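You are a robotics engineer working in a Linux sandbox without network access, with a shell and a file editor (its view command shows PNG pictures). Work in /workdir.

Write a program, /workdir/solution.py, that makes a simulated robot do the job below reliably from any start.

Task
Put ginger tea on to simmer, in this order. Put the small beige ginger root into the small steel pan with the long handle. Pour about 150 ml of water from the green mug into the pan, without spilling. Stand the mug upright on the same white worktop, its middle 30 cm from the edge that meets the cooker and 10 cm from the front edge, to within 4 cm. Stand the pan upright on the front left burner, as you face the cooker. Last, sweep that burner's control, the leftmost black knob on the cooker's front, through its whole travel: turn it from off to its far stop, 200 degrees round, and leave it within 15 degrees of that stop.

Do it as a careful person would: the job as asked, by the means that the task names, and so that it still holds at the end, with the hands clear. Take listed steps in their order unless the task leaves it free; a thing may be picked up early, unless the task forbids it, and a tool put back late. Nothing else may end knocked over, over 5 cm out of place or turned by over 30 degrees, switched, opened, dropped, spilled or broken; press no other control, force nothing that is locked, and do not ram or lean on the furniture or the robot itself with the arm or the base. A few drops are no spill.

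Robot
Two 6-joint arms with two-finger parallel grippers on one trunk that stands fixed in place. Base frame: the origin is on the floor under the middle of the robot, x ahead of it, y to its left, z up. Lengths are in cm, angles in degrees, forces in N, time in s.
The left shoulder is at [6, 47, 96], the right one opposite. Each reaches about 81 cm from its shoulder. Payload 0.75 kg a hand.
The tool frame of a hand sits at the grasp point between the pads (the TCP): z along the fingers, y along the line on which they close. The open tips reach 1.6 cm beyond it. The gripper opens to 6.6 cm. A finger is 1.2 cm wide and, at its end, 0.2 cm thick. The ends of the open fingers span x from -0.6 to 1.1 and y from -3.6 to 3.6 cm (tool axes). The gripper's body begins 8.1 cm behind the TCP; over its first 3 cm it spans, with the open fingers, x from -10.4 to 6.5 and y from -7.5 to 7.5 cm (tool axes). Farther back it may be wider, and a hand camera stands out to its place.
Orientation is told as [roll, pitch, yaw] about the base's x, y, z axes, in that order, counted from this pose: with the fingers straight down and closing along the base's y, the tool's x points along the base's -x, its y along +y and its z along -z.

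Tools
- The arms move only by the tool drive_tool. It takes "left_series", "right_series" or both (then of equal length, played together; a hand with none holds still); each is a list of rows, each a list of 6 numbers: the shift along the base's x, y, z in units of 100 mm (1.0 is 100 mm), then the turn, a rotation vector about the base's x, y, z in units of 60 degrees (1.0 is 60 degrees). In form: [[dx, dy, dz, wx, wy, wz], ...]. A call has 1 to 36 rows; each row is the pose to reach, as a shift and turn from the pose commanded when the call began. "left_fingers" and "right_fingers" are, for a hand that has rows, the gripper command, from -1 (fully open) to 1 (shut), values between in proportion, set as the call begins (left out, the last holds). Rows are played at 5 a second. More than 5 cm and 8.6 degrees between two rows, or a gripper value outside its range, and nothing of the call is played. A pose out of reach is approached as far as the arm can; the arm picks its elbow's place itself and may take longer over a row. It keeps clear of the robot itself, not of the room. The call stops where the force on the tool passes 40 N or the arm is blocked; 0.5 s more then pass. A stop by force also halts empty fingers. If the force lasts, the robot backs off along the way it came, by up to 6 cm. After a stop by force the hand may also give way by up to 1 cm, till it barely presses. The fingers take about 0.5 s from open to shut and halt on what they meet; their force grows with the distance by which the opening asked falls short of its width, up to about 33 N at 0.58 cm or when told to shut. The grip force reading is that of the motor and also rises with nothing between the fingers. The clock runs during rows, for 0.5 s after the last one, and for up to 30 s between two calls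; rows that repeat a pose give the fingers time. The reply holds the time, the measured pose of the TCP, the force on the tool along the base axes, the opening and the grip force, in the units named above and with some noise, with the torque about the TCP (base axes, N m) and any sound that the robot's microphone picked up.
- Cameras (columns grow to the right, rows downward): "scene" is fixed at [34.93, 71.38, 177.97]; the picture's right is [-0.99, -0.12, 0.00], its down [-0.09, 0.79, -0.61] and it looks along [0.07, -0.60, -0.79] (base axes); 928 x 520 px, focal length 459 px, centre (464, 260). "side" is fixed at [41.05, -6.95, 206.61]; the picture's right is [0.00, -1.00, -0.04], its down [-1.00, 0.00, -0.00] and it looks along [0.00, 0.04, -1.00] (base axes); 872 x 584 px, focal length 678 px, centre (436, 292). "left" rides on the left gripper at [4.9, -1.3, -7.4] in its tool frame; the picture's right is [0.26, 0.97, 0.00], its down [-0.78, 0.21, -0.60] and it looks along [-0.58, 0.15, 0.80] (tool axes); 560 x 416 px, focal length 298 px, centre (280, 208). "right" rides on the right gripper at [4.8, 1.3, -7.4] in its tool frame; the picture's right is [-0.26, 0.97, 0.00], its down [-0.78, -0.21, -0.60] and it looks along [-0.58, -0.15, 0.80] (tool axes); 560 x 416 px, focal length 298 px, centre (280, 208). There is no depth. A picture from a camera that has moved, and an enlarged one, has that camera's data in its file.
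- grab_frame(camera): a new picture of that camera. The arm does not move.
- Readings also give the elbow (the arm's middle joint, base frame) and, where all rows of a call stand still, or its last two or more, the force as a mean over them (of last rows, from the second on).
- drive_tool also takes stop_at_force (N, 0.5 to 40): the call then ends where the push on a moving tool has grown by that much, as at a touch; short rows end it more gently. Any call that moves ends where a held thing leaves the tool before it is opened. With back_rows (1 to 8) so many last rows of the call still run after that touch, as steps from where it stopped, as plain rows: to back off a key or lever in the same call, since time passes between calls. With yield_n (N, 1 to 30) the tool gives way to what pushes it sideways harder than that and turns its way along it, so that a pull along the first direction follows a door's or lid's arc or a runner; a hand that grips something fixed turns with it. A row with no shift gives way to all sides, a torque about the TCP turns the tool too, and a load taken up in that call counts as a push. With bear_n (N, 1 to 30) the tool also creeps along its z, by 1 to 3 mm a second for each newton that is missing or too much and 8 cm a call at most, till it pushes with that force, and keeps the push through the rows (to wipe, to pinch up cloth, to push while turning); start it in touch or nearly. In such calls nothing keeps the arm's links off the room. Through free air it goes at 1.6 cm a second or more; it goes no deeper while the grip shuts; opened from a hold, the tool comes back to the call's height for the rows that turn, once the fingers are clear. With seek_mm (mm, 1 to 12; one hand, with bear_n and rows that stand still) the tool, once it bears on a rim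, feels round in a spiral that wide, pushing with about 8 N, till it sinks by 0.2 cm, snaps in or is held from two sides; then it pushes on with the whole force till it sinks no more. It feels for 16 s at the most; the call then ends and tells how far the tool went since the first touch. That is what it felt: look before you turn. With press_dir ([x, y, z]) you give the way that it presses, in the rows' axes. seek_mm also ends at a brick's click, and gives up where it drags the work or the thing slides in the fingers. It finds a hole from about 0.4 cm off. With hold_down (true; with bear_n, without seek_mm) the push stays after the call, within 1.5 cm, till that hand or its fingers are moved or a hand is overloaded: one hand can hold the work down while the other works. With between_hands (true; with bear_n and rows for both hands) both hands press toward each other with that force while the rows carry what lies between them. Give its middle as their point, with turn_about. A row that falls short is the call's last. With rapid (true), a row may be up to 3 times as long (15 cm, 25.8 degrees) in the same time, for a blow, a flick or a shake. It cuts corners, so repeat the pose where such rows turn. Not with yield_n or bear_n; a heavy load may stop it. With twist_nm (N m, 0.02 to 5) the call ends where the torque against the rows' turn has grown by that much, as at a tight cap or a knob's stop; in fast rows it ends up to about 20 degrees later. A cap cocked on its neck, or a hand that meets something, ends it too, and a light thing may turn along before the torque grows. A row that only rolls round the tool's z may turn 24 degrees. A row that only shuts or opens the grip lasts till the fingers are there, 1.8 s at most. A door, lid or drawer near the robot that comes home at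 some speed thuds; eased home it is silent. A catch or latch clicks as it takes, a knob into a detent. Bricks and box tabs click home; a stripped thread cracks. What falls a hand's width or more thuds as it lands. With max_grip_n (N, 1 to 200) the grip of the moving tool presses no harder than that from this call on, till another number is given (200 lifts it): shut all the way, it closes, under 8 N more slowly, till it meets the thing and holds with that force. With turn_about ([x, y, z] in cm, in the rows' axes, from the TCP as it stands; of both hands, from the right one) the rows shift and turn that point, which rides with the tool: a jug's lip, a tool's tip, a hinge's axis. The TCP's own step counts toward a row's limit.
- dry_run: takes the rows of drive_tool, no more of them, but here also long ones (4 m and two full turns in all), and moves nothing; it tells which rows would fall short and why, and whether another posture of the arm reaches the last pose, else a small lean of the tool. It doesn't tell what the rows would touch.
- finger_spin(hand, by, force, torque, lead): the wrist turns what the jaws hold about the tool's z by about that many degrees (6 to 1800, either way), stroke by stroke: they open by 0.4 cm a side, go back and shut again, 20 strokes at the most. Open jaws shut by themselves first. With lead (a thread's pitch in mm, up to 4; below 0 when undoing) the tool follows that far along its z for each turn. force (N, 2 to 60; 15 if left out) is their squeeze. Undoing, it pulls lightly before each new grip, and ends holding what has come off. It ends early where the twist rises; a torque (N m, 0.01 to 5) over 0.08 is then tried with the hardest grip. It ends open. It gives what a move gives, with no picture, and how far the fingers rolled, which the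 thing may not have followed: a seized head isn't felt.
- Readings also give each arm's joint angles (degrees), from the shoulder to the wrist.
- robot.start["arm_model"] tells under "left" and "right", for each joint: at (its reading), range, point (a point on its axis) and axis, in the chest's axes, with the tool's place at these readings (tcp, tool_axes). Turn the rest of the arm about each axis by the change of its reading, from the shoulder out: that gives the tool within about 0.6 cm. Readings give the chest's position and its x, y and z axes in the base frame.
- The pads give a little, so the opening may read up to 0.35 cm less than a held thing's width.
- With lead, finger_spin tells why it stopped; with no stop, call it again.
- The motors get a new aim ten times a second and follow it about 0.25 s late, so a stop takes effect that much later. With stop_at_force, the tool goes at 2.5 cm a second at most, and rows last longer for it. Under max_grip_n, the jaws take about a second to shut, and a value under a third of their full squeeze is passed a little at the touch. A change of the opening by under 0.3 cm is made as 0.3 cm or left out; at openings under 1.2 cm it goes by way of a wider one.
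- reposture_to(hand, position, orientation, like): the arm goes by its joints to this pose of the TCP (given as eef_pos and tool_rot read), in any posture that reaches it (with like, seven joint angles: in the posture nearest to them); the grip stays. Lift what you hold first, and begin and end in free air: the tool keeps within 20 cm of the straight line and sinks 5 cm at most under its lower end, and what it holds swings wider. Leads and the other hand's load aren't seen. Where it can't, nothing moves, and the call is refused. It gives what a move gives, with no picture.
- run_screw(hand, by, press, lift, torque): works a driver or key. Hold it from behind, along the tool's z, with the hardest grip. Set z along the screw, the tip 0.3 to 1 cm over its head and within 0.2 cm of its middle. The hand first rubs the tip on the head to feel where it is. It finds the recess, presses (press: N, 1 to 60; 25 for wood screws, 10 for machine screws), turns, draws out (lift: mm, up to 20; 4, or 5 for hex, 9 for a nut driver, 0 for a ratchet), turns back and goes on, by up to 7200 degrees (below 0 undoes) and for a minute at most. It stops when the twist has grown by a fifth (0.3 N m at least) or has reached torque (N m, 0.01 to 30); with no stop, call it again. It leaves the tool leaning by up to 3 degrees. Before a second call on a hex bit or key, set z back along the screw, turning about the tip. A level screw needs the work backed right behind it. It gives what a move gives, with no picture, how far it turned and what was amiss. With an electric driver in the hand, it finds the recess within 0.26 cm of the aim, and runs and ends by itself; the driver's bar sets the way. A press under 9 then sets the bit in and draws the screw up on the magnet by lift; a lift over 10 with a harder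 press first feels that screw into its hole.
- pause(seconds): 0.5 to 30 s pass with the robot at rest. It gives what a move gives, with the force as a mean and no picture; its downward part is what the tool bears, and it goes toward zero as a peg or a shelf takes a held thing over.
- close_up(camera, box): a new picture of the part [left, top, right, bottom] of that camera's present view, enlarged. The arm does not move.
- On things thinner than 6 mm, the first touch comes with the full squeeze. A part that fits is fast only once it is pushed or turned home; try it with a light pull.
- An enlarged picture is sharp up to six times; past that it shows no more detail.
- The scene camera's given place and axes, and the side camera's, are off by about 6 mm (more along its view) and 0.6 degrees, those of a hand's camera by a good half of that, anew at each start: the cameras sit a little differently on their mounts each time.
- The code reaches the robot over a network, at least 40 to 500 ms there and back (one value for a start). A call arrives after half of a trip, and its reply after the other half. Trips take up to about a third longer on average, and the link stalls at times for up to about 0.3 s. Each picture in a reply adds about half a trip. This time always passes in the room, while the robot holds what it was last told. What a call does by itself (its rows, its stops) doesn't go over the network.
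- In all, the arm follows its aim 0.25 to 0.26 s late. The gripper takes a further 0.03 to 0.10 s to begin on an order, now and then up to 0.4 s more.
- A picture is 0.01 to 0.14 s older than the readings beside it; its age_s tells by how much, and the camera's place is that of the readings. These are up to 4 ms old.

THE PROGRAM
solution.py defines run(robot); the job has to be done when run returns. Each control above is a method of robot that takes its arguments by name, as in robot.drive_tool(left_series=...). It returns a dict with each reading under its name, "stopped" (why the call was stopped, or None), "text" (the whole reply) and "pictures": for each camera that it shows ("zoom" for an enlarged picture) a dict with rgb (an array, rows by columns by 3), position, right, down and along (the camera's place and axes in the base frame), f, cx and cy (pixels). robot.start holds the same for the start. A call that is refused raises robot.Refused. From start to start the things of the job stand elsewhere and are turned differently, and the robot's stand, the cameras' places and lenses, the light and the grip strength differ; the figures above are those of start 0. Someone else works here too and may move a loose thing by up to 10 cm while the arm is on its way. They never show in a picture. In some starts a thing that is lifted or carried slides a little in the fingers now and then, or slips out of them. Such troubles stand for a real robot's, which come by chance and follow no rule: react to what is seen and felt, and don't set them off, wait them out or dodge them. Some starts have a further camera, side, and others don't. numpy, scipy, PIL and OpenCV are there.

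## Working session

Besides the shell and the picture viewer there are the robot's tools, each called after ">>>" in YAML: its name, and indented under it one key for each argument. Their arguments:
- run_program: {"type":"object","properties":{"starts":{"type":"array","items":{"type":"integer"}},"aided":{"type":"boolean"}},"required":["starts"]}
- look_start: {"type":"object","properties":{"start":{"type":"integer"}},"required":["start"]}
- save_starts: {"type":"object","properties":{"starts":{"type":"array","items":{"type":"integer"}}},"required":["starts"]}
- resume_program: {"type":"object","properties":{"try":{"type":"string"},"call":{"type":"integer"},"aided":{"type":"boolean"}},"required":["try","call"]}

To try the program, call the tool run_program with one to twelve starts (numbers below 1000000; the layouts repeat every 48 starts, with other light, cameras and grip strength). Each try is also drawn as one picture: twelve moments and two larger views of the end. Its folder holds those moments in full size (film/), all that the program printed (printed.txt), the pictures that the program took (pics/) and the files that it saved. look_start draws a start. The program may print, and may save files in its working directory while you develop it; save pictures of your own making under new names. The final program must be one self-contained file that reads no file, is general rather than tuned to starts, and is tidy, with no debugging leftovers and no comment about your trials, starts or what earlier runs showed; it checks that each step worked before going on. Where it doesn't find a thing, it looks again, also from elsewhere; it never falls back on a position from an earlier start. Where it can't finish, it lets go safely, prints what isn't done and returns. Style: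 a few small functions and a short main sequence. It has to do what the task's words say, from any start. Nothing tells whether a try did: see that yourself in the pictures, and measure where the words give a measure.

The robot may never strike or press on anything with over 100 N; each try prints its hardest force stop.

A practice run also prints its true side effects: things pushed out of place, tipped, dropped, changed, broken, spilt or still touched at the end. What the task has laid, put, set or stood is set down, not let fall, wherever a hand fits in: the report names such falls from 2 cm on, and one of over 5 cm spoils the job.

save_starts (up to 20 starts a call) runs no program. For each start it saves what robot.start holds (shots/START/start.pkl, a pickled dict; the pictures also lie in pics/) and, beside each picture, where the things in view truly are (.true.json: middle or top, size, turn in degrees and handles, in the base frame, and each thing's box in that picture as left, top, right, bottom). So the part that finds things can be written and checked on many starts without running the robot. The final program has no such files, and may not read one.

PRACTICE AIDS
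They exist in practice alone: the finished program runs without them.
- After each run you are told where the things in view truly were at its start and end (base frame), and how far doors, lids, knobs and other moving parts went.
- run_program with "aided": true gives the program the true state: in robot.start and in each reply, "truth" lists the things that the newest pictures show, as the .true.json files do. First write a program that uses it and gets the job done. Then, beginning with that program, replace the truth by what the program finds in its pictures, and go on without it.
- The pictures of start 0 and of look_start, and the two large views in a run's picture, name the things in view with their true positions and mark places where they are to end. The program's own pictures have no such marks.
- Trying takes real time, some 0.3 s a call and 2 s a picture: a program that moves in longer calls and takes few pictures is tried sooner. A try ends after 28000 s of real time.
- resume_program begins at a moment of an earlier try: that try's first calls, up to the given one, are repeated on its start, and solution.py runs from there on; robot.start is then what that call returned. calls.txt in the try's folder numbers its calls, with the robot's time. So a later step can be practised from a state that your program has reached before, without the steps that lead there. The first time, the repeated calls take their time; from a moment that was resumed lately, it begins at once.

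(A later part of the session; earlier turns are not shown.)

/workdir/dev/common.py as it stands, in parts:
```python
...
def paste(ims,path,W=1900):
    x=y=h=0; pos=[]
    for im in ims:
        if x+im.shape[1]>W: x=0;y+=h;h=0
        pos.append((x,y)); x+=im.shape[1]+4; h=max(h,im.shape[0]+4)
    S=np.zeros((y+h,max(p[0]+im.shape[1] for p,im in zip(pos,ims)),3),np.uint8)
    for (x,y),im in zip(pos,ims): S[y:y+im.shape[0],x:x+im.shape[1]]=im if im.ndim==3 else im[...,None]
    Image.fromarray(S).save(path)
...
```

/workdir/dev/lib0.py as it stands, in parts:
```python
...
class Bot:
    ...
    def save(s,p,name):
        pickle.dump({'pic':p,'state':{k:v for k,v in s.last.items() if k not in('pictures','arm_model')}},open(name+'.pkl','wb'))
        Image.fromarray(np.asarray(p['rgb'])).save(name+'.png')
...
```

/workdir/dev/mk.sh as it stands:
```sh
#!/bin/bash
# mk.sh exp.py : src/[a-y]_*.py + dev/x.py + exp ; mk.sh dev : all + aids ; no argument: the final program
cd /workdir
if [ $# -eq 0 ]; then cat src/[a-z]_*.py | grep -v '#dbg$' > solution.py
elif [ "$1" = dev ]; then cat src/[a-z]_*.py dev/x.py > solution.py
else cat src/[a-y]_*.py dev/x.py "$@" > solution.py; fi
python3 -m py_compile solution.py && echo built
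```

```bash
cd /workdir && cat src/i_pan.py src/g_ginger.py
```

```text
# ---------------------------------------------------------------- the pan

def burner_views(hand, place):
    for distance, dip in ((24, 85), (17, 70), (30, 75)):
        hand.hover(place, distance, dip)
        yield hand.look()


def find_burner(kitchen):
    """The middle of the burner nearest to the worktop's corner, level with its grate."""
    near = np.r_[kitchen.corner + [15, -17, 0.2], 0, 0, 0]
    for view in burner_views(kitchen.right, near[:3] - 2 * X):
        ring = search(view, burner_model, near, grid((8, 8, 0), 0.25), [0], 0.35)
        print('burner', ring[:3] - kitchen.corner, contrast(view, burner_model, ring, np.zeros((1, 3)), 0.35), turn_of(kitchen.right.skew))  #dbg
        if contrast(view, burner_model, ring, np.zeros((1, 3)), 0.35)[0] > 0.55:
            return np.r_[ring[:2], GRATE_Z]
    raise Setback("the burner wasn't found")


def pan_grip(pan, dip, back=0.0, above=0.0, roll=90):
    """One finger lies along the top of the handle and one under it, so that the pan can't swing down."""
    place = pan[:3] + (15.5 + back) * heading(pan[3]) + (7.3 + 0.24 * back + above) * Z
    return place, aim(pan[3] + 180, dip) @ turn(Z * roll)


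def sight_handle(hand, pan):
    """The pan's pose by its handle, seen end on and from a little above, so that it shows against the worktop."""
    for back, above in ((9, 1.2), (10, 2.6), (9, 0)):
        hand.move(*pan_grip(pan, 27, back, above), speed=6, within=0.4)
        show(hand, 'near')  #dbg
        view = hand.look()
        spots = candidates(view, pan_handle_end_on, pan, grid((1.8, 1.8, 2.8), 0.3), [0], 0.2, 3)
        seen, score = best_fit(view, pan_handle_end_on, spots, [0.5, 0.5, 0.5, 0, 0, 0], 0.4)
        print('handle', seen[:3] - pan[:3], round(score, 2), turn_of(hand.skew))  #dbg
        if score > 0.24:
            return seen
    raise Setback("the pan's handle isn't before the fingers")


def grip_handle(hand, seen):
    """The hand dips more than the handle slopes, so that its body clears the cooker's grate.

    Fingers that shut too far are on the handle's flank and try beside it. Gives the pan's pose as gripped.
    """
    poses = [seen + np.r_[aside * heading(seen[3] + 90), 0, 0, 0] for aside in (0.7, 1.5, -0.1, 0.7)]
    for back in (8, 2):
        hand.move(*pan_grip(poses[0], 27, back), speed=5, within=0.4)
    for pan in poses:
        hand.move(*pan_grip(pan, 27), speed=3)
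        print('at handle', hand.place - pan_grip(pan, 27)[0], hand.reading('wrist_force'))  #dbg
        hand.grasp(PAN, pan, 200)
        show(hand, 'grip'); print(true_tilt(hand, PAN))  #dbg
        if hand.opening > 2.1 or pan is poses[-1]:
            return pan
        hand.fingers(6.6)


def take_pan(kitchen):
    """Gives how far the arm's readings in this posture are off those with which it looks from above."""
    hand = kitchen.right

    def go_and_look(pan):
        hand.travel(*first_in_reach(hand.side, (pan_grip(pan, dip, 8.5, 7, roll=0) for dip in range(50, 20, -5))))
        return hand.look()

    pan, _ = kitchen.inspect(hand, PAN, go_and_look)
    hand.move(*pan_grip(pan, 32, 11, 3), speed=14)
    return grip_handle(hand, sight_handle(hand, pan))[:2] - pan[:2]


def lift_pan(kitchen):
    """A stretched arm can't lift the pan, so it slides it nearer first, short of the cooker."""
    hand, pan = kitchen.right, kitchen.poses["pan"]
    back = heading(pan[3])
    slide = min(norm(hand.span) - 46, (pan[1] - kitchen.corner[1] - PAN_RADIUS - 2) / max(-back[1], 0.1))
    if slide > 0:
        hand.move(hand.place + slide * back + Z, speed=4)
        hand.taken_at = hand.place, hand.axes
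        kitchen.poses["pan"] = pan + np.r_[slide * back, 0, 0, 0]
    hand.move(hand.place + 6 * Z + 1.5 * back, speed=5, within=8)
    hand.move(hand.place + 10 * Z + 3 * back, turn(np.cross(Z, back) * 12) @ hand.axes, speed=6, within=3)
    show(hand, 'lifted'); print(true_tilt(hand, PAN))  #dbg


def stand_pan(kitchen, shift):
    """The pan hangs a little nose down from the fingers; it comes level again as it is lowered."""
    hand, goal = kitchen.right, np.r_[kitchen.burner[:2] + shift, GRATE_Z, HANDLE_COURSE, 0, 0]
    hand.set_down(*pan_grip(goal, 15, above=0.4))
    print('down', true_tilt(hand, PAN))  #dbg
    kitchen.poses["pan"] = goal
    hand.let_go(-10 * hand.axes[:, 2])


def pan_on_cooker(kitchen):
    """Where the pan stands near the burner. Its black handle is lost against the cooker."""
    for view in burner_views(kitchen.right, kitchen.burner):
        pan = find(view, BOWL, np.r_[kitchen.burner, 0], grid((11, 11, 0), 0.35), near_by=True)
        print('off burner', LOG[-1][1][:3] - kitchen.burner, round(LOG[-1][2], 2))  #dbg
        if pan is not None:
            return pan[:3]
    kitchen.locate(PAN)
    raise Setback("the pan is still on the worktop")


def nudge_pan(kitchen, pan):
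    """The shut fingers dip into the pan, well above the water, and draw it by its wall to the burner's middle."""
    hand, way = kitchen.right, heading(bearing(kitchen.burner - pan))
    inside, middle = (np.r_[place[:2], pan[2] + PAN_HEIGHT - 0.9] for place in (pan, kitchen.burner))
    course = bearing(middle - SHOULDERS[hand.side])
    _, axes = first_in_reach(hand.side, ((middle + 5 * way, aim(course, dip)) for dip in range(75, 50, -5)))
    fingers = hand_cloud(0) @ axes.T
    end = middle + (PAN_RADIUS - (fingers[fingers[:, 2] < 1] @ way).max()) * way
    hand.travel(inside + 7 * Z, axes)
    hand.move(inside + 3 * Z, axes, speed=4, within=0.6, right_fingers=1)
    for place in (inside, end, middle + 2 * Z):
        hand.creep(place, axes)
    hand.move(middle + 10 * Z, axes, speed=8)
    hand.fingers(6.6)


def put_pan(kitchen):
    if kitchen.on_worktop(PAN):
        kitchen.burner = find_burner(kitchen)
        shift = take_pan(kitchen)
        lift_pan(kitchen)
        stand_pan(kitchen, shift)
    for near_enough in (2.3, 2.8, 3.5):
        pan = pan_on_cooker(kitchen)
        if norm(pan[:2] - kitchen.burner[:2]) < near_enough:
            return
        nudge_pan(kitchen, pan)
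    raise Setback("the pan doesn't stand on the burner's middle")


# ---------------------------------------------------------------- the ginger

def ginger_grip(ginger, axes):
    """The tool's place with the fingertips beside the root, a little past its middle, just short of the worktop."""
    tips = ginger[:3] + 1.4 * heading(bearing(-axes[:, 0])) + (0.45 + 2.3 * abs(axes[2, 1]) - 0.6 * axes[2, 0]) * Z
    return tips - 1.6 * axes[:, 2] * [0.5, 0.5, 1]


def ginger_approach(side, ginger, obstacles):
    """Tool axes that come at the root steeply and lengthwise, as far as reach and its neighbours allow."""
    toward = bearing(ginger[:3] - SHOULDERS[side])
    along = toward + (ginger[3] - toward + 90) % 180 - 90
    cloud = hand_cloud(4.8)
    options = []
    for askew, dip, bank in product(range(-24, 25, 8), range(45, 95, 7), (-12, 0, 12)):
        axes = turn(heading(along + askew) * bank) @ aim(along + askew, dip)
        way = [ginger_grip(ginger, axes) - back * axes[:, 2] for back in (0, 4, 8)]
        if in_reach(side, way[0], axes):
            room = min(clearance(place + cloud @ axes.T, obstacles) for place in way)
            options.append((room - (askew / 30) ** 2 - abs(bank) / 40 - abs(dip - 78) / 80, axes))
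    if not options:
        raise Setback("the ginger is out of reach")
    return max(options, key=lambda option: option[0])[1]


def take_ginger(kitchen):
    hand = kitchen.left
    ginger, _ = kitchen.look_down(hand, GINGER, Z, 12, 80)
    axes = ginger_approach(hand.side, ginger, kitchen.obstacles(MUG, PAN))
    hand.move(ginger_grip(ginger, axes) - 10 * axes[:, 2], axes)
    hand.move(ginger_grip(ginger, axes) - 4 * axes[:, 2], axes, within=0.4)
    view = hand.look()
    ginger = search(view, ginger_model, ginger, grid((2, 2, 0), 0.3), [0], 0.4)
    ginger, score = fit([view], ginger_model, ginger, [2, 2, 1, 10, 0, 0], 0.6)
    print('near', ginger[:4], round(score, 2), turn_of(hand.skew))  #dbg
    if score < 0.35:
        raise Setback("the ginger isn't before the fingers")
    place = ginger_grip(ginger, axes)
    hand.move(place + 1.5 * Z, axes, speed=5, within=0.35, left_fingers=-0.45)
    hand.move(place, axes, speed=3, within=0.5)
    print('at ginger', hand.place - place, hand.reading('wrist_force'), axes[2])  #dbg
    hand.fingers(3.4)
    hand.touch(-Z, 3, 3)
    print('touched', hand.place - place, hand.reading('wrist_force'))  #dbg
    hand.grasp(GINGER, ginger, 20)
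    print('gripped', hand.place - place, hand.opening)  #dbg
    if hand.opening > 3.3:
        hand.let_go(5 * Z)
        raise Setback("the fingers have caught more than the ginger")
    del kitchen.poses["ginger"]
    hand.move(hand.place - 6 * axes[:, 2], speed=6)


def release_pose(hand, pan):
    """The tool's lowest pose over the pan's middle: the hand's camera stays above the rim, the root above the floor."""
    course = bearing(pan[:3] - SHOULDERS[hand.side])
    root = hand.hold[0] + GINGER_CLOUD @ hand.hold[1].T

    def lowest(dip):
        axes = aim(course, dip)
        return pan[:3] + max(PAN_HEIGHT + 0.2 - CAMERA_PLACE @ axes[2], 0.3 - (root @ axes[2]).min()) * Z, axes
    return first_in_reach(hand.side, map(lowest, range(68, 30, -1)))


def ginger_in_pan(kitchen):
    """Whether a patch much yellower than the steel shows in the pan's opening."""
    pan, view = kitchen.look_down(kitchen.left, BOWL, 3 * Z, 21, 70)
    opening = np.zeros_like(view.hidden)
    cv2.fillConvexPoly(opening, view.project(placed(tube(6.3, PAN_HEIGHT, PAN_HEIGHT), pan)).astype(np.int32), 1)
    red, _, blue = cv2.GaussianBlur(view.rgb, (0, 0), 1)[(opening > 0) & (view.hidden == 0)].T
    yellow = (red - blue) / (red + 10)
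    print('ginger area', (yellow > np.median(yellow) + 0.28).sum() / view.scale(pan[:3]) ** 2)  #dbg
    return (yellow > np.median(yellow) + 0.28).sum() > 3 * view.scale(pan[:3]) ** 2


def put_ginger(kitchen):
    hand = kitchen.left
    if "ginger" not in kitchen.poses:
        if ginger_in_pan(kitchen):
            return
        kitchen.locate(GINGER)
    take_ginger(kitchen)
    pan, _ = kitchen.look_down(hand, BOWL, 4 * Z, 19, 70, aside=0.75)
    place, axes = release_pose(hand, pan)
    hand.move(np.r_[place[:2], pan[2] + 14], axes, within=0.6)
    hand.move(place + 2.5 * Z, axes, speed=6, within=0.4)
    hand.move(place, axes, speed=3)
    print('release', place - pan[:3], hand.place - place, 'dip', round(angle_between(Z, axes[:, 2]) - 90))  #dbg
    hand.let_go(12 * Z)
    if not ginger_in_pan(kitchen):
        raise Setback("the ginger doesn't show in the pan")
```

```bash
cd /workdir && cat src/d_arm.py
```

```text
# ---------------------------------------------------------------- the arms

class Setback(Exception):
    """A step has gone wrong and has to be begun again."""


def postures(side, place, axes):
    """Both sets of joint angles (wrist bent either way) that reach a pose; none if it is too far."""
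    mirror = -1 if side == "left" else 1
    span = span_of(side, place, axes)
    reach = norm(span)
    if not 9 < reach < UPPER_ARM + FOREARM - 0.3:
        return []
    lift, fold = (np.degrees(np.arccos((a * a + reach * reach - b * b) / (2 * a * reach)))
                  for a, b in ((UPPER_ARM, FOREARM), (FOREARM, UPPER_ARM)))
    waist, lean = bearing(span), angle_between(Z, span)
    at_wrist = (turn(Z * waist) @ turn(Y * (lean + fold))).T @ axes
    bend = angle_between(Z, at_wrist[:, 2])
    first = bearing(at_wrist[:, 2])
    last = bearing((turn(Z * first) @ turn(Y * bend)).T @ at_wrist[:, 0])
    return [np.array([mirror * waist, lean - lift - ELBOW_OFFSET, 0, lift + fold + ELBOW_OFFSET,
                      mirror * wrap(first + flip), sign * bend, mirror * wrap(last + flip)])
            for flip, sign in ((0, 1), (180, -1))]


def leeway(joints):
    """Degrees that the joint nearest to its stop has left."""
    return np.delete(np.minimum(joints - JOINT_RANGE[:, 0], JOINT_RANGE[:, 1] - joints), 2).min()


def wrist_ease(joints):
    return np.minimum(joints - JOINT_RANGE[:, 0], JOINT_RANGE[:, 1] - joints)[4:].min()


def span_of(side, place, axes):
    """From the shoulder to the wrist."""
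    return place - HAND_LENGTH * axes[:, 2] - SHOULDERS[side]


def in_reach(side, place, axes):
    return (norm(span_of(side, place, axes)) < FULL_STRETCH - 0.2
            and any(leeway(joints) > 5 for joints in postures(side, place, axes)))


def drawn_in(side, place, axes):
    """The place itself or, if it is too far, the nearest one on its level that the arm stretches to."""
    span = span_of(side, place, axes)
    excess = norm(span[:2]) - np.sqrt(max(FULL_STRETCH ** 2 - span[2] ** 2, 0))
    return place - max(excess, 0) * heading(bearing(span))


def first_in_reach(side, poses):
    for pose in poses:
        if in_reach(side, *pose):
            return pose
    raise Setback(f"the {side} arm can't reach")


def between(start, end, step, swing):
    """Poses from one to another, the last included, at most `step` and `swing` apart."""
    rotation = turn_of(end[1] @ start[1].T)
    count = int(np.ceil(max(norm(end[0] - start[0]) / step, norm(rotation) / swing, 1)))
    return [(start[0] + share * (end[0] - start[0]), turn(share * rotation) @ start[1])
            for share in np.arange(1, count + 1) / count]


class Hand:
    """An arm with its gripper and camera. `skew` is what the tool is truly turned beyond its reading."""

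    def __init__(self, robot, side, readings):
        self.robot, self.side, self.readings = robot, side, readings
        self.skew = np.eye(3)
        self.load = self.hold = self.taken_at = None

    def call(self, control, **arguments):
        reply = getattr(self.robot, control)(**arguments)
        self.readings.update(reply)
        return reply

    def reading(self, name):
        return np.array(self.readings[f"{self.side}_{name}"], float)

    @property
    def place(self):
        return self.reading("eef_pos")

    @property
    def read_axes(self):
        return Rotation.from_euler("xyz", self.reading("tool_rot"), degrees=True).as_matrix() @ FINGERS_DOWN

    @property
    def axes(self):
        return self.read_axes @ self.skew

    @property
    def opening(self):
        return float(self.reading("grip_width"))

    @property
    def span(self):
        return span_of(self.side, self.place, self.axes)

    def note_hold(self, pose):
        """Remembers how the thing at this pose sits in the hand."""
        self.hold = self.axes.T @ (pose[:3] - self.place), self.axes.T @ axes_of(pose)

    def held_pose(self, slip=np.eye(3)):
        return pose_of(self.place + self.axes @ slip @ self.hold[0], self.axes @ slip @ self.hold[1])

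    @property
    def held_tilt(self):
        return norm(self.held_pose()[4:])

    def bringing(self, place, axes):
        """The tool's pose that has the held thing at this place, with these axes."""
        tool = axes @ self.hold[1].T
        return place - tool @ self.hold[0], tool

    def about_wrist(self, axes, waist=0):
        """The tool's pose with these axes that leaves shoulder and elbow as they are, the waist turned by so much."""
        return SHOULDERS[self.side] + turn(waist * Z) @ self.span + HAND_LENGTH * axes[:, 2], axes

    def play(self, poses, **options):
        """Plays poses as rows, from where the tool is. Tells whether they all ran."""
        place, axes = self.place, self.axes
        for first in range(0, len(poses), 36):
            part = poses[first:first + 36]
            rows = [np.r_[(p - place) / 10, turn_of(a @ axes.T) / 60].tolist() for p, a in part]
            if self.call("drive_tool", **{f"{self.side}_series": rows}, **options)["stopped"]:
                print('STOP', self.readings['stopped'][:75])  #dbg
                self.check_load()
                return False
            if norm(turn_of(part[-1][1] @ self.axes.T)) > 6: print('SHORT', self.reading('joint angles').round())  #dbg
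            place, axes = part[-1]
        self.check_load()
        return True

    def move(self, place, axes=None, speed=12.0, within=4.0, **options):
        """Goes straight to a pose and makes up for sag till it is `within` so many cm of it."""
        axes = self.axes if axes is None else axes
        goal = drawn_in(self.side, place, axes), axes
        stops = 0
        for _ in range(5):
            poses = between((self.place, self.axes), goal, speed / 5, min(0.6 * speed, 8))
            stopped = not self.play(poses + poses[-1:], **options)
            miss = max(norm(goal[0] - self.place), norm(turn_of(goal[1] @ self.axes.T)) / 4)
            if miss < within or stopped and "stop_at_force" in options:
                return
            stops += stopped
            if stops > (3 if self.load else 1):
                raise Setback(f"the {self.side} arm is blocked")
            if stopped and self.load and norm(self.span) > 42 and self.place[2] > self.taken_at[0][2] + 2:
                self.fold()

    def creep(self, place, axes):
        """Goes straight in short steps, so that the joints' friction can't take the tool far off the line."""
        for pose in between((self.place, axes), (place, axes), 1.1, 8):
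            self.move(*pose, speed=4, within=0.6)

    def fold(self):
        """Draws a loaded arm in, first raising the shoulder and then bending the elbow.

        Were both done at once with the arm stretched, the joints' friction would read as a collision.
        """
        span, axes = self.span, self.axes
        high, eased = (self.place - span + turn(angle * unit(np.cross(span, Z))) @ span * 1.005 for angle in (15, 10))
        corners = [(place, axes) for place in (self.place, high, eased, np.r_[eased[:2], self.place[2] + 1])]
        self.play([pose for start, end in zip(corners, corners[1:]) for pose in between(start, end, 1.4, 8)])
        print('folded', norm(span).round(1), norm(self.span).round(1), self.place, self.reading('wrist_force'))  #dbg

    def swing_to(self, place, axes):
        """Goes through free air by the joints, into the posture that is farthest from their stops."""
        place = drawn_in(self.side, place, axes @ self.skew.T)
        like = max(postures(self.side, place, axes @ self.skew.T), key=wrist_ease)
        orientation = Rotation.from_matrix(axes @ self.skew.T @ FINGERS_DOWN).as_euler("xyz", degrees=True)
        return not self.call("reposture_to", hand=self.side, position=place.tolist(), orientation=orientation.tolist(),
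                             like=like.tolist())["stopped"]

    def travel(self, place, axes):
        """Rises clear of the things on the worktop, crosses over, and comes down to a pose."""
        if self.place[2] < CLEAR_Z - 1:
            self.move(np.r_[self.place[:2], CLEAR_Z])
        self.swing_to(np.r_[place[:2], max(place[2], CLEAR_Z)], axes)
        self.move(place, axes, within=0.6)

    def park(self):
        place = SHOULDERS[self.side] + [22, 0, 20]
        if norm(self.place - place) > 4:
            self.travel(place, FINGERS_DOWN)

    def hover(self, target, distance, dip, aside=0.12):
        """Has the camera look at a place past the fingers, as steeply as the arm can, up to `dip`."""
        course = bearing(target - SHOULDERS[self.side])
        ahead = distance * np.array([-0.11, aside if self.side == "left" else -aside, 1])
        self.travel(*first_in_reach(self.side, [(target - aim(course, d) @ ahead, aim(course, d))
                                                for d in range(dip, 25, -3)]))

    def overlook(self, target, distance):
        """Has the camera, rolled above the fingers, look down between them at a place beyond the arm's reach."""
        course = bearing(target - SHOULDERS[self.side])

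        def pose(dip):
            sight = aim(course, dip)[:, 2]
            axes = turn(130 * sight) @ aim(course, dip + 22)
            return target - distance * sight - axes @ CAMERA_PLACE, axes
        self.travel(*first_in_reach(self.side, map(pose, range(48, 10, -3))))

    def touch(self, direction, force, rows):
        """Goes on until the tool bears lightly on something."""
        self.play([(self.place, self.axes)] * rows, bear_n=force, press_dir=direction.tolist())

    def fingers(self, opening, rows=3, **options):
        command = float(np.clip(1 - opening / 3.3, -1, 1))
        self.play([(self.place, self.axes)] * rows, **{f"{self.side}_fingers": command}, **options)
        return self.opening

    def check_load(self):
        if self.load and self.opening < self.load.least_width:
            name, self.load = self.load.name, None
            raise Setback(f"the {name} isn't between the fingers")

    def grasp(self, thing, pose, force):
        """Shuts the fingers on the thing that stands at this pose."""
        self.fingers(0, rows=8, max_grip_n=force)
        self.note_hold(pose)
        self.load, self.taken_at = thing, (self.place, self.axes)
        self.check_load()

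    def set_down(self, place, axes):
        """Carries the load over a pose of the tool and lowers it till it stands."""
        self.move(np.r_[place[:2], max(self.place[2], place[2] + 6)], axes, speed=8, within=1.5)
        self.move(place + 6 * Z, axes, speed=6, within=0.5)
        self.move(place + 1.5 * Z, axes, speed=2.5, within=0.6, stop_at_force=35)
        print('over', self.place - place, self.reading('wrist_force'))  #dbg
        self.move(place - 0.3 * Z, axes, speed=2, stop_at_force=35)
        print('further', self.place - place, self.reading('wrist_force'))  #dbg

    def withdraw(self):
        """Puts a load back where it was taken, draws the open fingers back, and parks."""
        if self.load:
            place, axes = self.taken_at
            self.move(np.r_[self.place[:2], max(self.place[2] + 3, place[2] + 7)], axes, speed=6)
            self.set_down(place, axes)
        if self.place[2] < CLEAR_Z:
            self.let_go(-8 * self.axes[:, 2])
        elif self.opening < 6:
            self.fingers(6.6)
        self.park()

    def let_go(self, away):
        """Opens as far as the load needs, draws back, and opens fully."""
        load, self.load = self.load, None
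        self.fingers(max(load.free_width if load else 2.3, self.opening + 0.5), rows=4)
        self.move(self.place + away, speed=6)
        self.fingers(6.6)

    def close_up(self, view, place, radius):
        """An enlarged picture of what lies round a place in the view just taken."""
        zoomed = View(self.call("close_up", camera=self.side, box=view.box(place, radius))["pictures"]["zoom"])
        zoomed.hide_fingers(self.place, self.read_axes, self.opening)
        zoomed.rotate(self.axes @ self.read_axes.T, self.place)
        return zoomed

    def look(self, level=True):
        """A picture of the hand's camera, set square by the room's edges."""
        view = View(self.call("grab_frame", camera=self.side)["pictures"][self.side])
        view.hide_fingers(self.place, self.read_axes, self.opening)
        if level:
            self.skew = self.read_axes.T @ squaring_turn(view, 3.0) @ self.read_axes
        view.rotate(self.axes @ self.read_axes.T, self.place)
        return view

    def hide_load(self, view):
        if self.load:
            view.hide(placed(1.08 * self.load.cloud, self.held_pose()))
        return view
```

```bash
cd /workdir && python3 -c "
from PIL import Image
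d='runs/099_start33612/pics/'
fs=['143_right','149_right','153_right','175_right','179_right','186_right']
W=Image.new('RGB',(560*3,416*2))
for i,f in enumerate(fs):
    W.paste(Image.open(d+f+'.png').convert('RGB'),((i%3)*560,(i//3)*416))
W.save('dev/v_33612.png')
"
```

```text
(no output)
```

View /workdir/dev/v_33612.png

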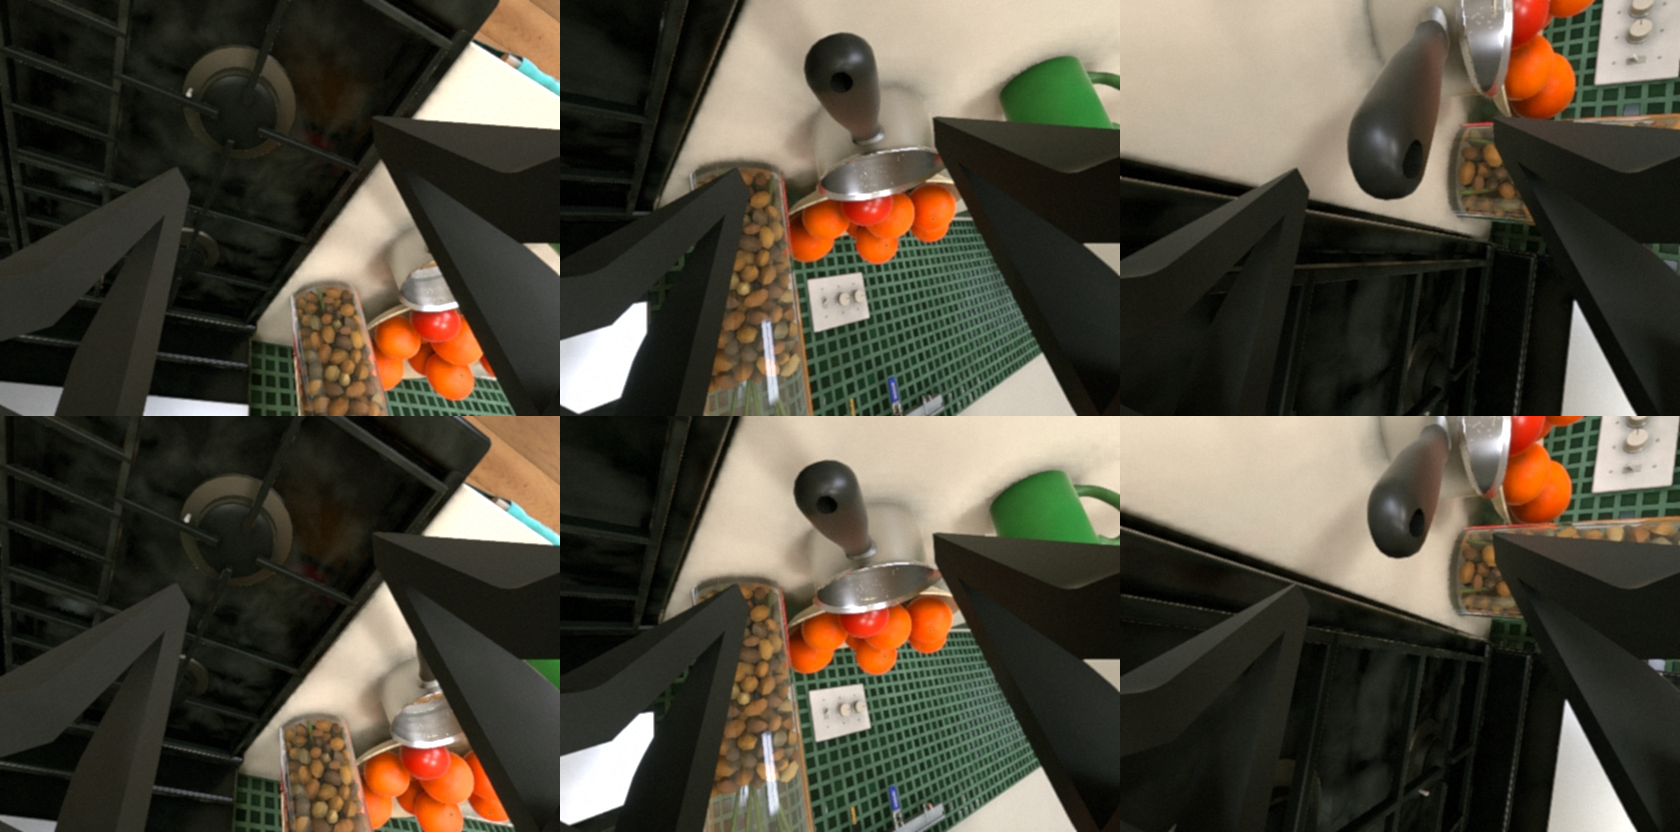

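```bash
cd /workdir && dev/mk.sh dev && wc -l solution.py
```

```text
built
1530 solution.py
```

>>> run_program:
  starts: [33612,33636,33644]

```text
start 33612: the program ran to its end; ended at 379 s after 234 calls; force stops 0; side effects: none; picture: runs/100_start33612/film.png
truly, at the start (base frame, cm): ginger root middle [33.8, 6.8, 92.4], turned 82.0 degrees; milk pan middle [51.9, 11.9, 96.3], turned -125.0 degrees; mug middle [38.4, 22.9, 96.1], turned 150.0 degrees; left worktop top [44.0, 33.0, 91.4], turned -90.0 degrees; front left ring top [46.5, -16.5, 94.6], turned -90.0 degrees; front left knob middle [26.8, -12.9, 85.3], turned to 0.0 degrees (shut 0.0, open 200.0); burner cap middle [46.5, -57.5, 92.7], turned -90.0 degrees; back right knob middle [26.8, -50.0, 85.3], turned to 0.0 degrees (shut 0.0, open 200.0); front right knob middle [26.8, -61.1, 85.3], turned to 0.0 degrees (shut 0.0, open 200.0); right hob grate middle [58.2, -54.6, 92.7], turned -90.0 degrees; back left knob middle [26.8, -24.0, 85.3], turned to 0.0 degrees (shut 0.0, open 200.0); pink gerbera middle [71.2, 8.6, 115.6], turned -90.0 degrees; burner cap middle [46.5, -16.5, 92.7], turned -90.0 degrees; pink gerbera middle [71.4, 13.8, 115.3], turned -90.0 degrees; apple middle [65.5, 25.2, 97.5], turned -104.0 degrees; left hob grate middle [58.2, -19.4, 92.7], turned -90.0 degrees
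truly, at the end (base frame, cm): ginger root middle [48.8, -14.2, 96.1], turned 152.0 degrees; milk pan middle [41.6, -21.8, 99.5], turned -124.0 degrees; mug middle [41.2, 31.8, 96.1], turned 151.0 degrees; left worktop top [44.0, 33.0, 91.4], turned -90.0 degrees; front left ring top [46.5, -16.5, 94.6], turned -90.0 degrees; front left knob middle [26.8, -12.9, 85.3], turned to 200.0 degrees (shut 0.0, open 200.0); back right knob middle [26.8, -50.0, 85.3], turned to 0.0 degrees (shut 0.0, open 200.0); burner cap middle [46.5, -57.5, 92.7], turned -90.0 degrees; front right knob middle [26.8, -61.1, 85.3], turned to 0.0 degrees (shut 0.0, open 200.0); right hob grate middle [58.2, -54.6, 92.7], turned -90.0 degrees; back left knob middle [26.8, -24.0, 85.3], turned to 0.0 degrees (shut 0.0, open 200.0); orange middle [64.9, 39.9, 98.0], turned -54.0 degrees; burner cap middle [46.5, -16.5, 92.7], turned -90.0 degrees
truly, parts that move: front left knob turns from 0 (shut) to 200 (open) degrees: 0 at the start, 0 to 200 on the way, 200 at the end; back right knob turns from 0 (shut) to 200 (open) degrees: 0 at the start, 0 to 0 on the way, 0 at the end; front right knob turns from 0 (shut) to 200 (open) degrees: 0 at the start, 0 to 0 on the way, 0 at the end; back left knob turns from 0 (shut) to 200 (open) degrees: 0 at the start, 0 to 0 on the way, 0 at the end; utensil drawer slides from 0 (shut) to 400 (open) mm: 0 at the start, 0 to 0 on the way, 0 at the end; oven door turns from 0 (shut) to 88 (open) degrees: -0 at the start, -0 to -0 on the way, -0 at the end
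poured 152.79141637569234
Done.

start 33636: the program ran to its end; ended at 443 s after 241 calls; force stops 0; side effects: ginger root was let fall 4 cm into its place; picture: runs/100_start33636/film.png
truly, at the start (base frame, cm): ginger root middle [43.8, -1.8, 92.4], turned -97.0 degrees; milk pan middle [61.9, 1.9, 96.3], turned -125.0 degrees; mug middle [48.4, 12.9, 96.1], turned 150.0 degrees; left worktop top [54.0, 23.0, 91.4], turned -90.0 degrees; front left ring top [56.5, -26.5, 94.6], turned -90.0 degrees; front left knob middle [36.8, -22.9, 85.3], turned to 0.0 degrees (shut 0.0, open 200.0); back left knob middle [36.8, -34.0, 85.3], turned to 0.0 degrees (shut 0.0, open 200.0); back right knob middle [36.8, -60.0, 85.3], turned to 0.0 degrees (shut 0.0, open 200.0); front right knob middle [36.8, -71.1, 85.3], turned to 0.0 degrees (shut 0.0, open 200.0); burner cap middle [56.5, -26.5, 92.7], turned -90.0 degrees; burner cap middle [56.5, -67.5, 92.7], turned -90.0 degrees
truly, at the end (base frame, cm): ginger root middle [55.6, -27.1, 96.1], turned -50.0 degrees; milk pan middle [51.1, -32.7, 99.5], turned -125.0 degrees; mug middle [50.8, 23.2, 96.1], turned 144.0 degrees; left worktop top [54.0, 23.0, 91.4], turned -90.0 degrees; front left ring top [56.5, -26.5, 94.6], turned -90.0 degrees; front left knob middle [36.8, -22.9, 85.3], turned to 200.0 degrees (shut 0.0, open 200.0); back left knob middle [36.8, -34.0, 85.3], turned to 0.0 degrees (shut 0.0, open 200.0); back right knob middle [36.8, -60.0, 85.3], turned to 0.0 degrees (shut 0.0, open 200.0); front right knob middle [36.8, -71.1, 85.3], turned to 0.0 degrees (shut 0.0, open 200.0); burner cap middle [56.5, -26.5, 92.7], turned -90.0 degrees; burner cap middle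 [56.5, -67.5, 92.7], turned -90.0 degrees
truly, parts that move: front left knob turns from 0 (shut) to 200 (open) degrees: 0 at the start, 0 to 200 on the way, 200 at the end; back left knob turns from 0 (shut) to 200 (open) degrees: 0 at the start, 0 to 0 on the way, 0 at the end; back right knob turns from 0 (shut) to 200 (open) degrees: 0 at the start, 0 to 0 on the way, 0 at the end; front right knob turns from 0 (shut) to 200 (open) degrees: 0 at the start, 0 to 0 on the way, 0 at the end; utensil drawer slides from 0 (shut) to 400 (open) mm: 0 at the start, 0 to 0 on the way, 0 at the end; oven door turns from 0 (shut) to 88 (open) degrees: -0 at the start, -0 to -0 on the way, -0 at the end
poured 145.63501637270178
Done.

start 33644: the program ran to its end; ended at 142 s after 141 calls; force stops 0; side effects: ginger on the floor; ginger was dropped, not set down; ginger root was let fall 100 cm into its place; picture: runs/100_start33644/film.png
truly, at the start (base frame, cm): ginger root middle [39.4, 4.0, 92.4], turned 102.0 degrees; milk pan middle [56.9, 11.9, 96.3], turned -125.0 degrees; mug middle [43.4, 22.9, 96.1], turned 150.0 degrees; left worktop top [49.0, 33.0, 91.4], turned -90.0 degrees; front left ring top [51.5, -16.5, 94.6], turned -90.0 degrees; front left knob middle [31.8, -12.9, 85.3], turned to 0.0 degrees (shut 0.0, open 200.0); back right knob middle [31.8, -50.0, 85.3], turned to 0.0 degrees (shut 0.0, open 200.0); burner cap middle [51.5, -57.5, 92.7], turned -90.0 degrees; front right knob middle [31.8, -61.1, 85.3], turned to 0.0 degrees (shut 0.0, open 200.0); back left knob middle [31.8, -24.0, 85.3], turned to 0.0 degrees (shut 0.0, open 200.0); right hob grate middle [63.2, -54.6, 92.7], turned -90.0 degrees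; burner cap middle [51.5, -16.5, 92.7], turned -90.0 degrees
truly, at the end (base frame, cm): ginger root middle [20.2, 15.8, 1.0], turned -72.0 degrees; milk pan middle [56.9, 11.9, 96.3], turned -125.0 degrees; mug middle [43.4, 22.9, 96.1], turned 150.0 degrees; left worktop top [49.0, 33.0, 91.4], turned -90.0 degrees; front left ring top [51.5, -16.5, 94.6], turned -90.0 degrees; front left knob middle [31.8, -12.9, 85.3], turned to 0.0 degrees (shut 0.0, open 200.0); back right knob middle [31.8, -50.0, 85.3], turned to 0.0 degrees (shut 0.0, open 200.0); burner cap middle [51.5, -57.5, 92.7], turned -90.0 degrees; front right knob middle [31.8, -61.1, 85.3], turned to 0.0 degrees (shut 0.0, open 200.0); back left knob middle [31.8, -24.0, 85.3], turned to 0.0 degrees (shut 0.0, open 200.0); right hob grate middle [63.2, -54.6, 92.7], turned -90.0 degrees; burner cap middle [51.5, -16.5, 92.7], turned -90.0 degrees
truly, parts that move: front left knob turns from 0 (shut) to 200 (open) degrees: 0 at the start, 0 to 0 on the way, 0 at the end; back right knob turns from 0 (shut) to 200 (open) degrees: 0 at the start, 0 to 0 on the way, 0 at the end; front right knob turns from 0 (shut) to 200 (open) degrees: 0 at the start, 0 to 0 on the way, 0 at the end; back left knob turns from 0 (shut) to 200 (open) degrees: 0 at the start, 0 to 0 on the way, 0 at the end; utensil drawer slides from 0 (shut) to 400 (open) mm: 0 at the start, 0 to 0 on the way, 0 at the end
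STOP stopped in row 7 (left hand): the held thing left the tool; the commanded p
Setback: the ginger isn't between the fingers
Setback: the ginger wasn't found
Setback: the ginger wasn't found
Setback: the ginger wasn't found
Setback: the ginger wasn't found
Setback: the ginger wasn't found
Not done: the ginger into the pan; the water into the pan and the mug to its place; the pan onto the burner; the knob to its far stop
```

```bash
cd /workdir && cat runs/100_start33644/log.txt | cut -c1-220 | head -60; cat runs/100_start33644/calls.txt | head -50; cat runs/099_start33644/calls.txt | head -110 | tr '\n' ';'; ls runs/100_start33644/pics runs/099_start33644/pics | tr '\n' ' '
```

```text
corner [(array([36.94,  0.43]), 0.94), (array([36.02,  1.36]), 0.79)] [-2.88 -0.48  1.36]
locate [('ginger', array([ 39.9 ,   3.29,  91.4 , 101.89]), 0.66), ('mug', array([ 45.54,  21.32,  91.4 , 150.85]), 0.43), ('pan', array([  62.04,   17.14,   91.4 , -125.29]), 0.6)]
inspect ginger [ 39.24   4.3   91.53 100.69] 0.64 [-3.03 -0.39  1.82]
near [ 39.29   4.27  91.67 101.24] 0.63 [-2.5   0.41  2.03]
at ginger [-0.05 -0.    0.04] [ 2.1 -2.3  5.5] [-0.17  0.   -0.98]
touched [-0.13 -0.12 -0.47] [  9.1 -10.7  13.7]
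gripped [-0.18 -0.14 -0.46] 2.53
STOP stopped in row 7 (left hand): the held thing left the tool; the commanded p
Setback: the ginger isn't between the fingers
locate [('mug', array([ 45.53,  21.33,  91.4 , 150.93]), 0.43), ('pan', array([  62.01,   17.14,   91.4 , -125.26]), 0.6)]
inspect pan [  61.83   18.36   92.15 -125.26] 0.44 [-4.14 -1.79  1.27]
ginger area 0.26316170292253643
locate [('ginger', array([35.83, 41.64, 91.4 , 88.17]), 0.19)]
locate [('ginger', array([58.7 , 20.56, 91.4 , 42.46]), 0.36)]
locate [('ginger', array([63.47,  7.93, 91.4 , -9.06]), 0.19)]
locate [('ginger', array([ 61.18,  16.26,  91.4 , 103.6 ]), 0.25)]
locate [('ginger', array([ 48.19,  13.05,  91.4 , 143.45]), 0.3)]
Setback: the ginger wasn't found
locate [('mug', array([ 45.41,  21.34,  91.4 , 150.53]), 0.43), ('pan', array([  61.93,   17.14,   91.4 , -125.28]), 0.6)]
inspect pan [  61.29   18.13   91.95 -125.28] 0.59 [-2.99 -0.55  1.99]
ginger area 0.20470552877082995
locate [('ginger', array([ 58.75,  18.06,  91.4 , 131.83]), 0.29)]
locate [('ginger', array([61.13, 21.97, 91.4 , 13.34]), 0.32)]
locate [('ginger', array([63.54,  9.78, 91.4 , 46.91]), 0.28)]
locate [('ginger', array([63.19,  9.57, 91.4 ,  3.73]), 0.22)]
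locate [('ginger', array([ 48.14,  13.94,  91.4 , 148.87]), 0.34)]
Setback: the ginger wasn't found
locate [('mug', array([ 45.5 ,  21.29,  91.4 , 150.92]), 0.43), ('pan', array([  61.99,   17.09,   91.4 , -125.31]), 0.6)]
inspect pan [  61.42   18.31   92.15 -125.31] 0.57 [-3.51 -0.88  1.77]
ginger area 0.485015373736634
locate [('ginger', array([35.88, 41.48, 91.4 , 88.57]), 0.18)]
locate [('ginger', array([58.44, 20.65, 91.4 , 39.78]), 0.36)]
locate [('ginger', array([62.72,  7.29, 91.4 , 91.8 ]), 0.22)]
locate [('ginger', array([ 61.15,  16.16,  91.4 , 104.59]), 0.26)]
locate [('ginger', array([ 48.28,  13.11,  91.4 , 145.68]), 0.39)]
Setback: the ginger wasn't found
locate [('mug', array([ 45.53,  21.35,  91.4 , 150.93]), 0.43), ('pan', array([  62.03,   17.16,   91.4 , -125.27]), 0.6)]
inspect pan [  62.37   18.67   92.22 -125.27] 0.39 [-5.22 -2.46  0.2 ]
ginger area 0.220632334289317
locate [('ginger', array([38.21, 13.23, 91.4 , 92.22]), 0.17)]
locate [('ginger', array([58.8 , 20.81, 91.4 , 37.6 ]), 0.34)]
locate [('ginger', array([46.25, 21.37, 91.4 , 72.59]), 0.34)]
locate [('ginger', array([63.  , 11.29, 91.4 , 46.58]), 0.25)]
locate [('ginger', array([ 48.14,  13.17,  91.4 , 144.53]), 0.3)]
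Setback: the ginger wasn't found
locate [('mug', array([ 45.51,  21.34,  91.4 , 150.88]), 0.43), ('pan', array([  62.01,   17.16,   91.4 , -125.26]), 0.6)]
inspect pan [  62.42   18.38   91.97 -125.26] 0.41 [-4.5  -2.18  0.75]
ginger area 0.24257471125514088
locate [('ginger', array([35.9 , 41.52, 91.4 , 88.76]), 0.18)]
locate [('ginger', array([61.19, 21.98, 91.4 , 13.04]), 0.32)]
locate [('ginger', array([46.41, 21.62, 91.4 , 70.35]), 0.33)]
locate [('ginger', array([61.26, 16.81, 91.4 , 99.76]), 0.23)]
locate [('ginger', array([ 47.99,  14.16,  91.4 , 149.58]), 0.4)]
Setback: the ginger wasn't found
Not done: the ginger into the pan; the water into the pan and the mug to its place; the pan onto the burner; the knob to its far stop
1 1.8 s reposture_to
2 2.8 s drive_tool
3 2.9 s grab_frame
4 3.0 s close_up
5 5.2 s reposture_to
6 6.2 s drive_tool
7 6.3 s grab_frame
8 8.5 s reposture_to
9 9.5 s drive_tool
10 9.6 s grab_frame
11 9.8 s close_up
12 13.7 s reposture_to
13 14.9 s drive_tool
14 15.9 s drive_tool
15 16.0 s grab_frame
16 18.0 s drive_tool
17 19.6 s drive_tool
18 20.6 s drive_tool
19 20.7 s grab_frame
20 22.3 s drive_tool
21 23.7 s drive_tool
22 25.3 s drive_tool
23 26.5 s drive_tool
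24 28.9 s drive_tool
25 30.8 s drive_tool
26 33.1 s drive_tool
27 34.7 s drive_tool
28 36.7 s reposture_to
29 37.7 s drive_tool
30 37.8 s grab_frame
31 37.9 s close_up
32 41.5 s reposture_to
33 42.5 s drive_tool
34 42.6 s grab_frame
35 44.6 s reposture_to
36 45.6 s drive_tool
37 45.7 s grab_frame
38 45.9 s close_up
39 46.5 s grab_frame
40 46.7 s close_up
41 48.7 s reposture_to
42 49.7 s drive_tool
43 49.8 s grab_frame
44 51.4 s reposture_to
45 52.4 s drive_tool
46 52.5 s grab_frame
47 54.3 s reposture_to
48 55.3 s drive_tool
49 55.4 s grab_frame
50 57.0 s reposture_to
1 1.8 s reposture_to;2 2.8 s drive_tool;3 2.9 s grab_frame;4 3.1 s close_up;5 5.4 s reposture_to;6 6.4 s drive_tool;7 6.5 s grab_frame;8 8.9 s reposture_to;9 9.9 s drive_tool;10 10.0 s grab_frame;11 10.2 s close_up;12 14.6 s reposture_to;13 15.9 s drive_tool;14 16.9 s drive_tool;15 17.0 s grab_frame;16 19.2 s drive_tool;17 20.8 s drive_tool;18 21.8 s drive_tool;19 21.9 s grab_frame;20 23.6 s drive_tool;21 25.0 s drive_tool;22 26.6 s drive_tool;23 27.8 s drive_tool;24 30.2 s drive_tool;25 32.4 s drive_tool;26 34.0 s drive_tool;27 36.2 s drive_tool;28 37.6 s drive_tool;29 38.8 s drive_tool;30 40.7 s reposture_to;31 41.7 s drive_tool;32 41.8 s grab_frame;33 42.0 s close_up;34 46.7 s reposture_to;35 47.7 s drive_tool;36 47.8 s grab_frame;37 49.8 s reposture_to;38 50.9 s drive_tool;39 51.0 s grab_frame;40 51.1 s close_up;41 53.5 s reposture_to;42 54.8 s drive_tool;43 55.8 s drive_tool;44 55.9 s grab_frame;45 58.1 s drive_tool;46 59.5 s drive_tool;47 60.5 s drive_tool;48 61.5 s drive_tool;49 61.6 s grab_frame;50 63.2 s drive_tool;51 64.6 s drive_tool;52 66.0 s drive_tool;53 67.2 s drive_tool;54 69.7 s drive_tool;55 71.9 s drive_tool;56 73.5 s drive_tool;57 75.7 s drive_tool;58 77.1 s drive_tool;59 78.5 s drive_tool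;60 80.3 s reposture_to;61 81.4 s drive_tool;62 81.5 s grab_frame;63 81.7 s close_up;64 85.7 s reposture_to;65 86.7 s drive_tool;66 86.8 s grab_frame;67 88.8 s reposture_to;68 89.8 s drive_tool;69 89.9 s grab_frame;70 90.1 s close_up;71 92.7 s reposture_to;72 93.9 s drive_tool;73 94.9 s drive_tool;74 95.0 s grab_frame;75 97.2 s drive_tool;76 98.8 s drive_tool;77 99.8 s drive_tool;78 100.1 s grab_frame;79 101.7 s drive_tool;80 103.1 s drive_tool;81 104.5 s drive_tool;82 105.7 s drive_tool;83 108.1 s drive_tool;84 109.9 s drive_tool;85 111.7 s drive_tool;86 113.1 s reposture_to;87 114.3 s drive_tool;88 114.4 s grab_frame;89 117.1 s drive_tool;90 118.1 s drive_tool;91 120.5 s drive_tool;92 122.3 s drive_tool;93 124.0 s drive_tool;94 127.0 s drive_tool;95 128.4 s drive_tool;96 129.7 s drive_tool;97 130.8 s reposture_to;98 131.8 s drive_tool;99 131.9 s grab_frame;100 133.7 s reposture_to;101 134.7 s drive_tool;102 134.8 s grab_frame;103 137.3 s close_up;104 138.6 s reposture_to;105 139.6 s drive_tool;106 139.7 s grab_frame;107 141.8 s close_up;108 143.0 s reposture_to;109 144.0 s drive_tool;110 145.0 s drive_tool;runs/099_start33644/pics: 000_left.json 000_left.png 000_right.json 000_right.png 000_scene.json 000_scene.png 000_side.json 000_side.png 003_scene.json 003_scene.png 004_zoom.json 004_zoom.png 007_left.json 007_left.png 011_scene.json 011_scene.png 012_zoom.json 012_zoom.png 017_left.json 017_left.png 022_left.json 022_left.png 038_scene.json 038_scene.png 039_zoom.json 039_zoom.png 043_left.json 043_left.png 046_scene.json 046_scene.png 047_zoom.json 047_zoom.png 051_left.json 051_left.png 057_left.json 057_left.png 074_scene.json 074_scene.png 075_zoom.json 075_zoom.png 079_left.json 079_left.png 082_scene.json 082_scene.png 083_zoom.json 083_zoom.png 087_left.json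 087_left.png 092_left.json 092_left.png 105_left.json 105_left.png 118_left.json 118_left.png 122_left.json 122_left.png 123_zoom.json 123_zoom.png 126_left.json 126_left.png 127_zoom.json 127_zoom.png 132_left.json 132_left.png 133_zoom.json 133_zoom.png 137_right.json 137_right.png 141_left.json 141_left.png 145_left.json 145_left.png 153_right.json 153_right.png 154_zoom.json 154_zoom.png 158_right.json 158_right.png 159_zoom.json 159_zoom.png 161_right.json 161_right.png 162_zoom.json 162_zoom.png 165_right.json 165_right.png 166_zoom.json 166_zoom.png 171_right.json 171_right.png 172_zoom.json 172_zoom.png 189_left.json 189_left.png 190_zoom.json 190_zoom.png 194_left.json 194_left.png 195_zoom.json 195_zoom.png 198_left.json 198_left.png 199_zoom.json 199_zoom.png 207_right.json 207_right.png 210_right.json 210_right.png 214_right.json 214_right.png 239_right.json 239_right.png 244_right.json 244_right.png 249_right.json 249_right.png 263_right.json 263_right.png 273_right.json 273_right.png 284_right.json 284_right.png 297_right.json 297_right.png 311_right.json 311_right.png 321_right.json 321_right.png  runs/100_start33644/pics: 000_left.json 000_left.png 000_right.json 000_right.png 000_scene.json 000_scene.png 000_side.json 000_side.png 003_scene.json 003_scene.png 004_zoom.json 004_zoom.png 007_left.json 007_left.png 011_scene.json 011_scene.png 012_zoom.json 012_zoom.png 017_left.json 017_left.png 022_left.json 022_left.png 035_scene.json 035_scene.png 036_zoom.json 036_zoom.png 039_left.json 039_left.png 043_scene.json 043_scene.png 044_zoom.json 044_zoom.png 045_side.json 045_side.png 046_zoom.json 046_zoom.png 049_left.json 049_left.png 053_left.json 053_left.png 056_left.json 056_left.png 060_scene.json 060_scene.png 061_zoom.json 061_zoom.png 064_left.json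 064_left.png 068_scene.json 068_scene.png 069_zoom.json 069_zoom.png 070_side.json 070_side.png 071_zoom.json 071_zoom.png 074_left.json 074_left.png 078_left.json 078_left.png 081_left.json 081_left.png 085_scene.json 085_scene.png 086_zoom.json 086_zoom.png 089_left.json 089_left.png 093_scene.json 093_scene.png 094_zoom.json 094_zoom.png 095_side.json 095_side.png 096_zoom.json 096_zoom.png 099_left.json 099_left.png 103_left.json 103_left.png 106_left.json 106_left.png 110_scene.json 110_scene.png 111_zoom.json 111_zoom.png 116_left.json 116_left.png 119_scene.json 119_scene.png 120_zoom.json 120_zoom.png 121_side.json 121_side.png 122_zoom.json 122_zoom.png 125_left.json 125_left.png 129_left.json 129_left.png 132_left.json 132_left.png 135_scene.json 135_scene.png 136_zoom.json 136_zoom.png 140_left.json 140_left.png 144_scene.json 144_scene.png 145_zoom.json 145_zoom.png 146_side.json 146_side.png 147_zoom.json 147_zoom.png 150_left.json 150_left.png 154_left.json 154_left.png 157_left.json 157_left.png 
```

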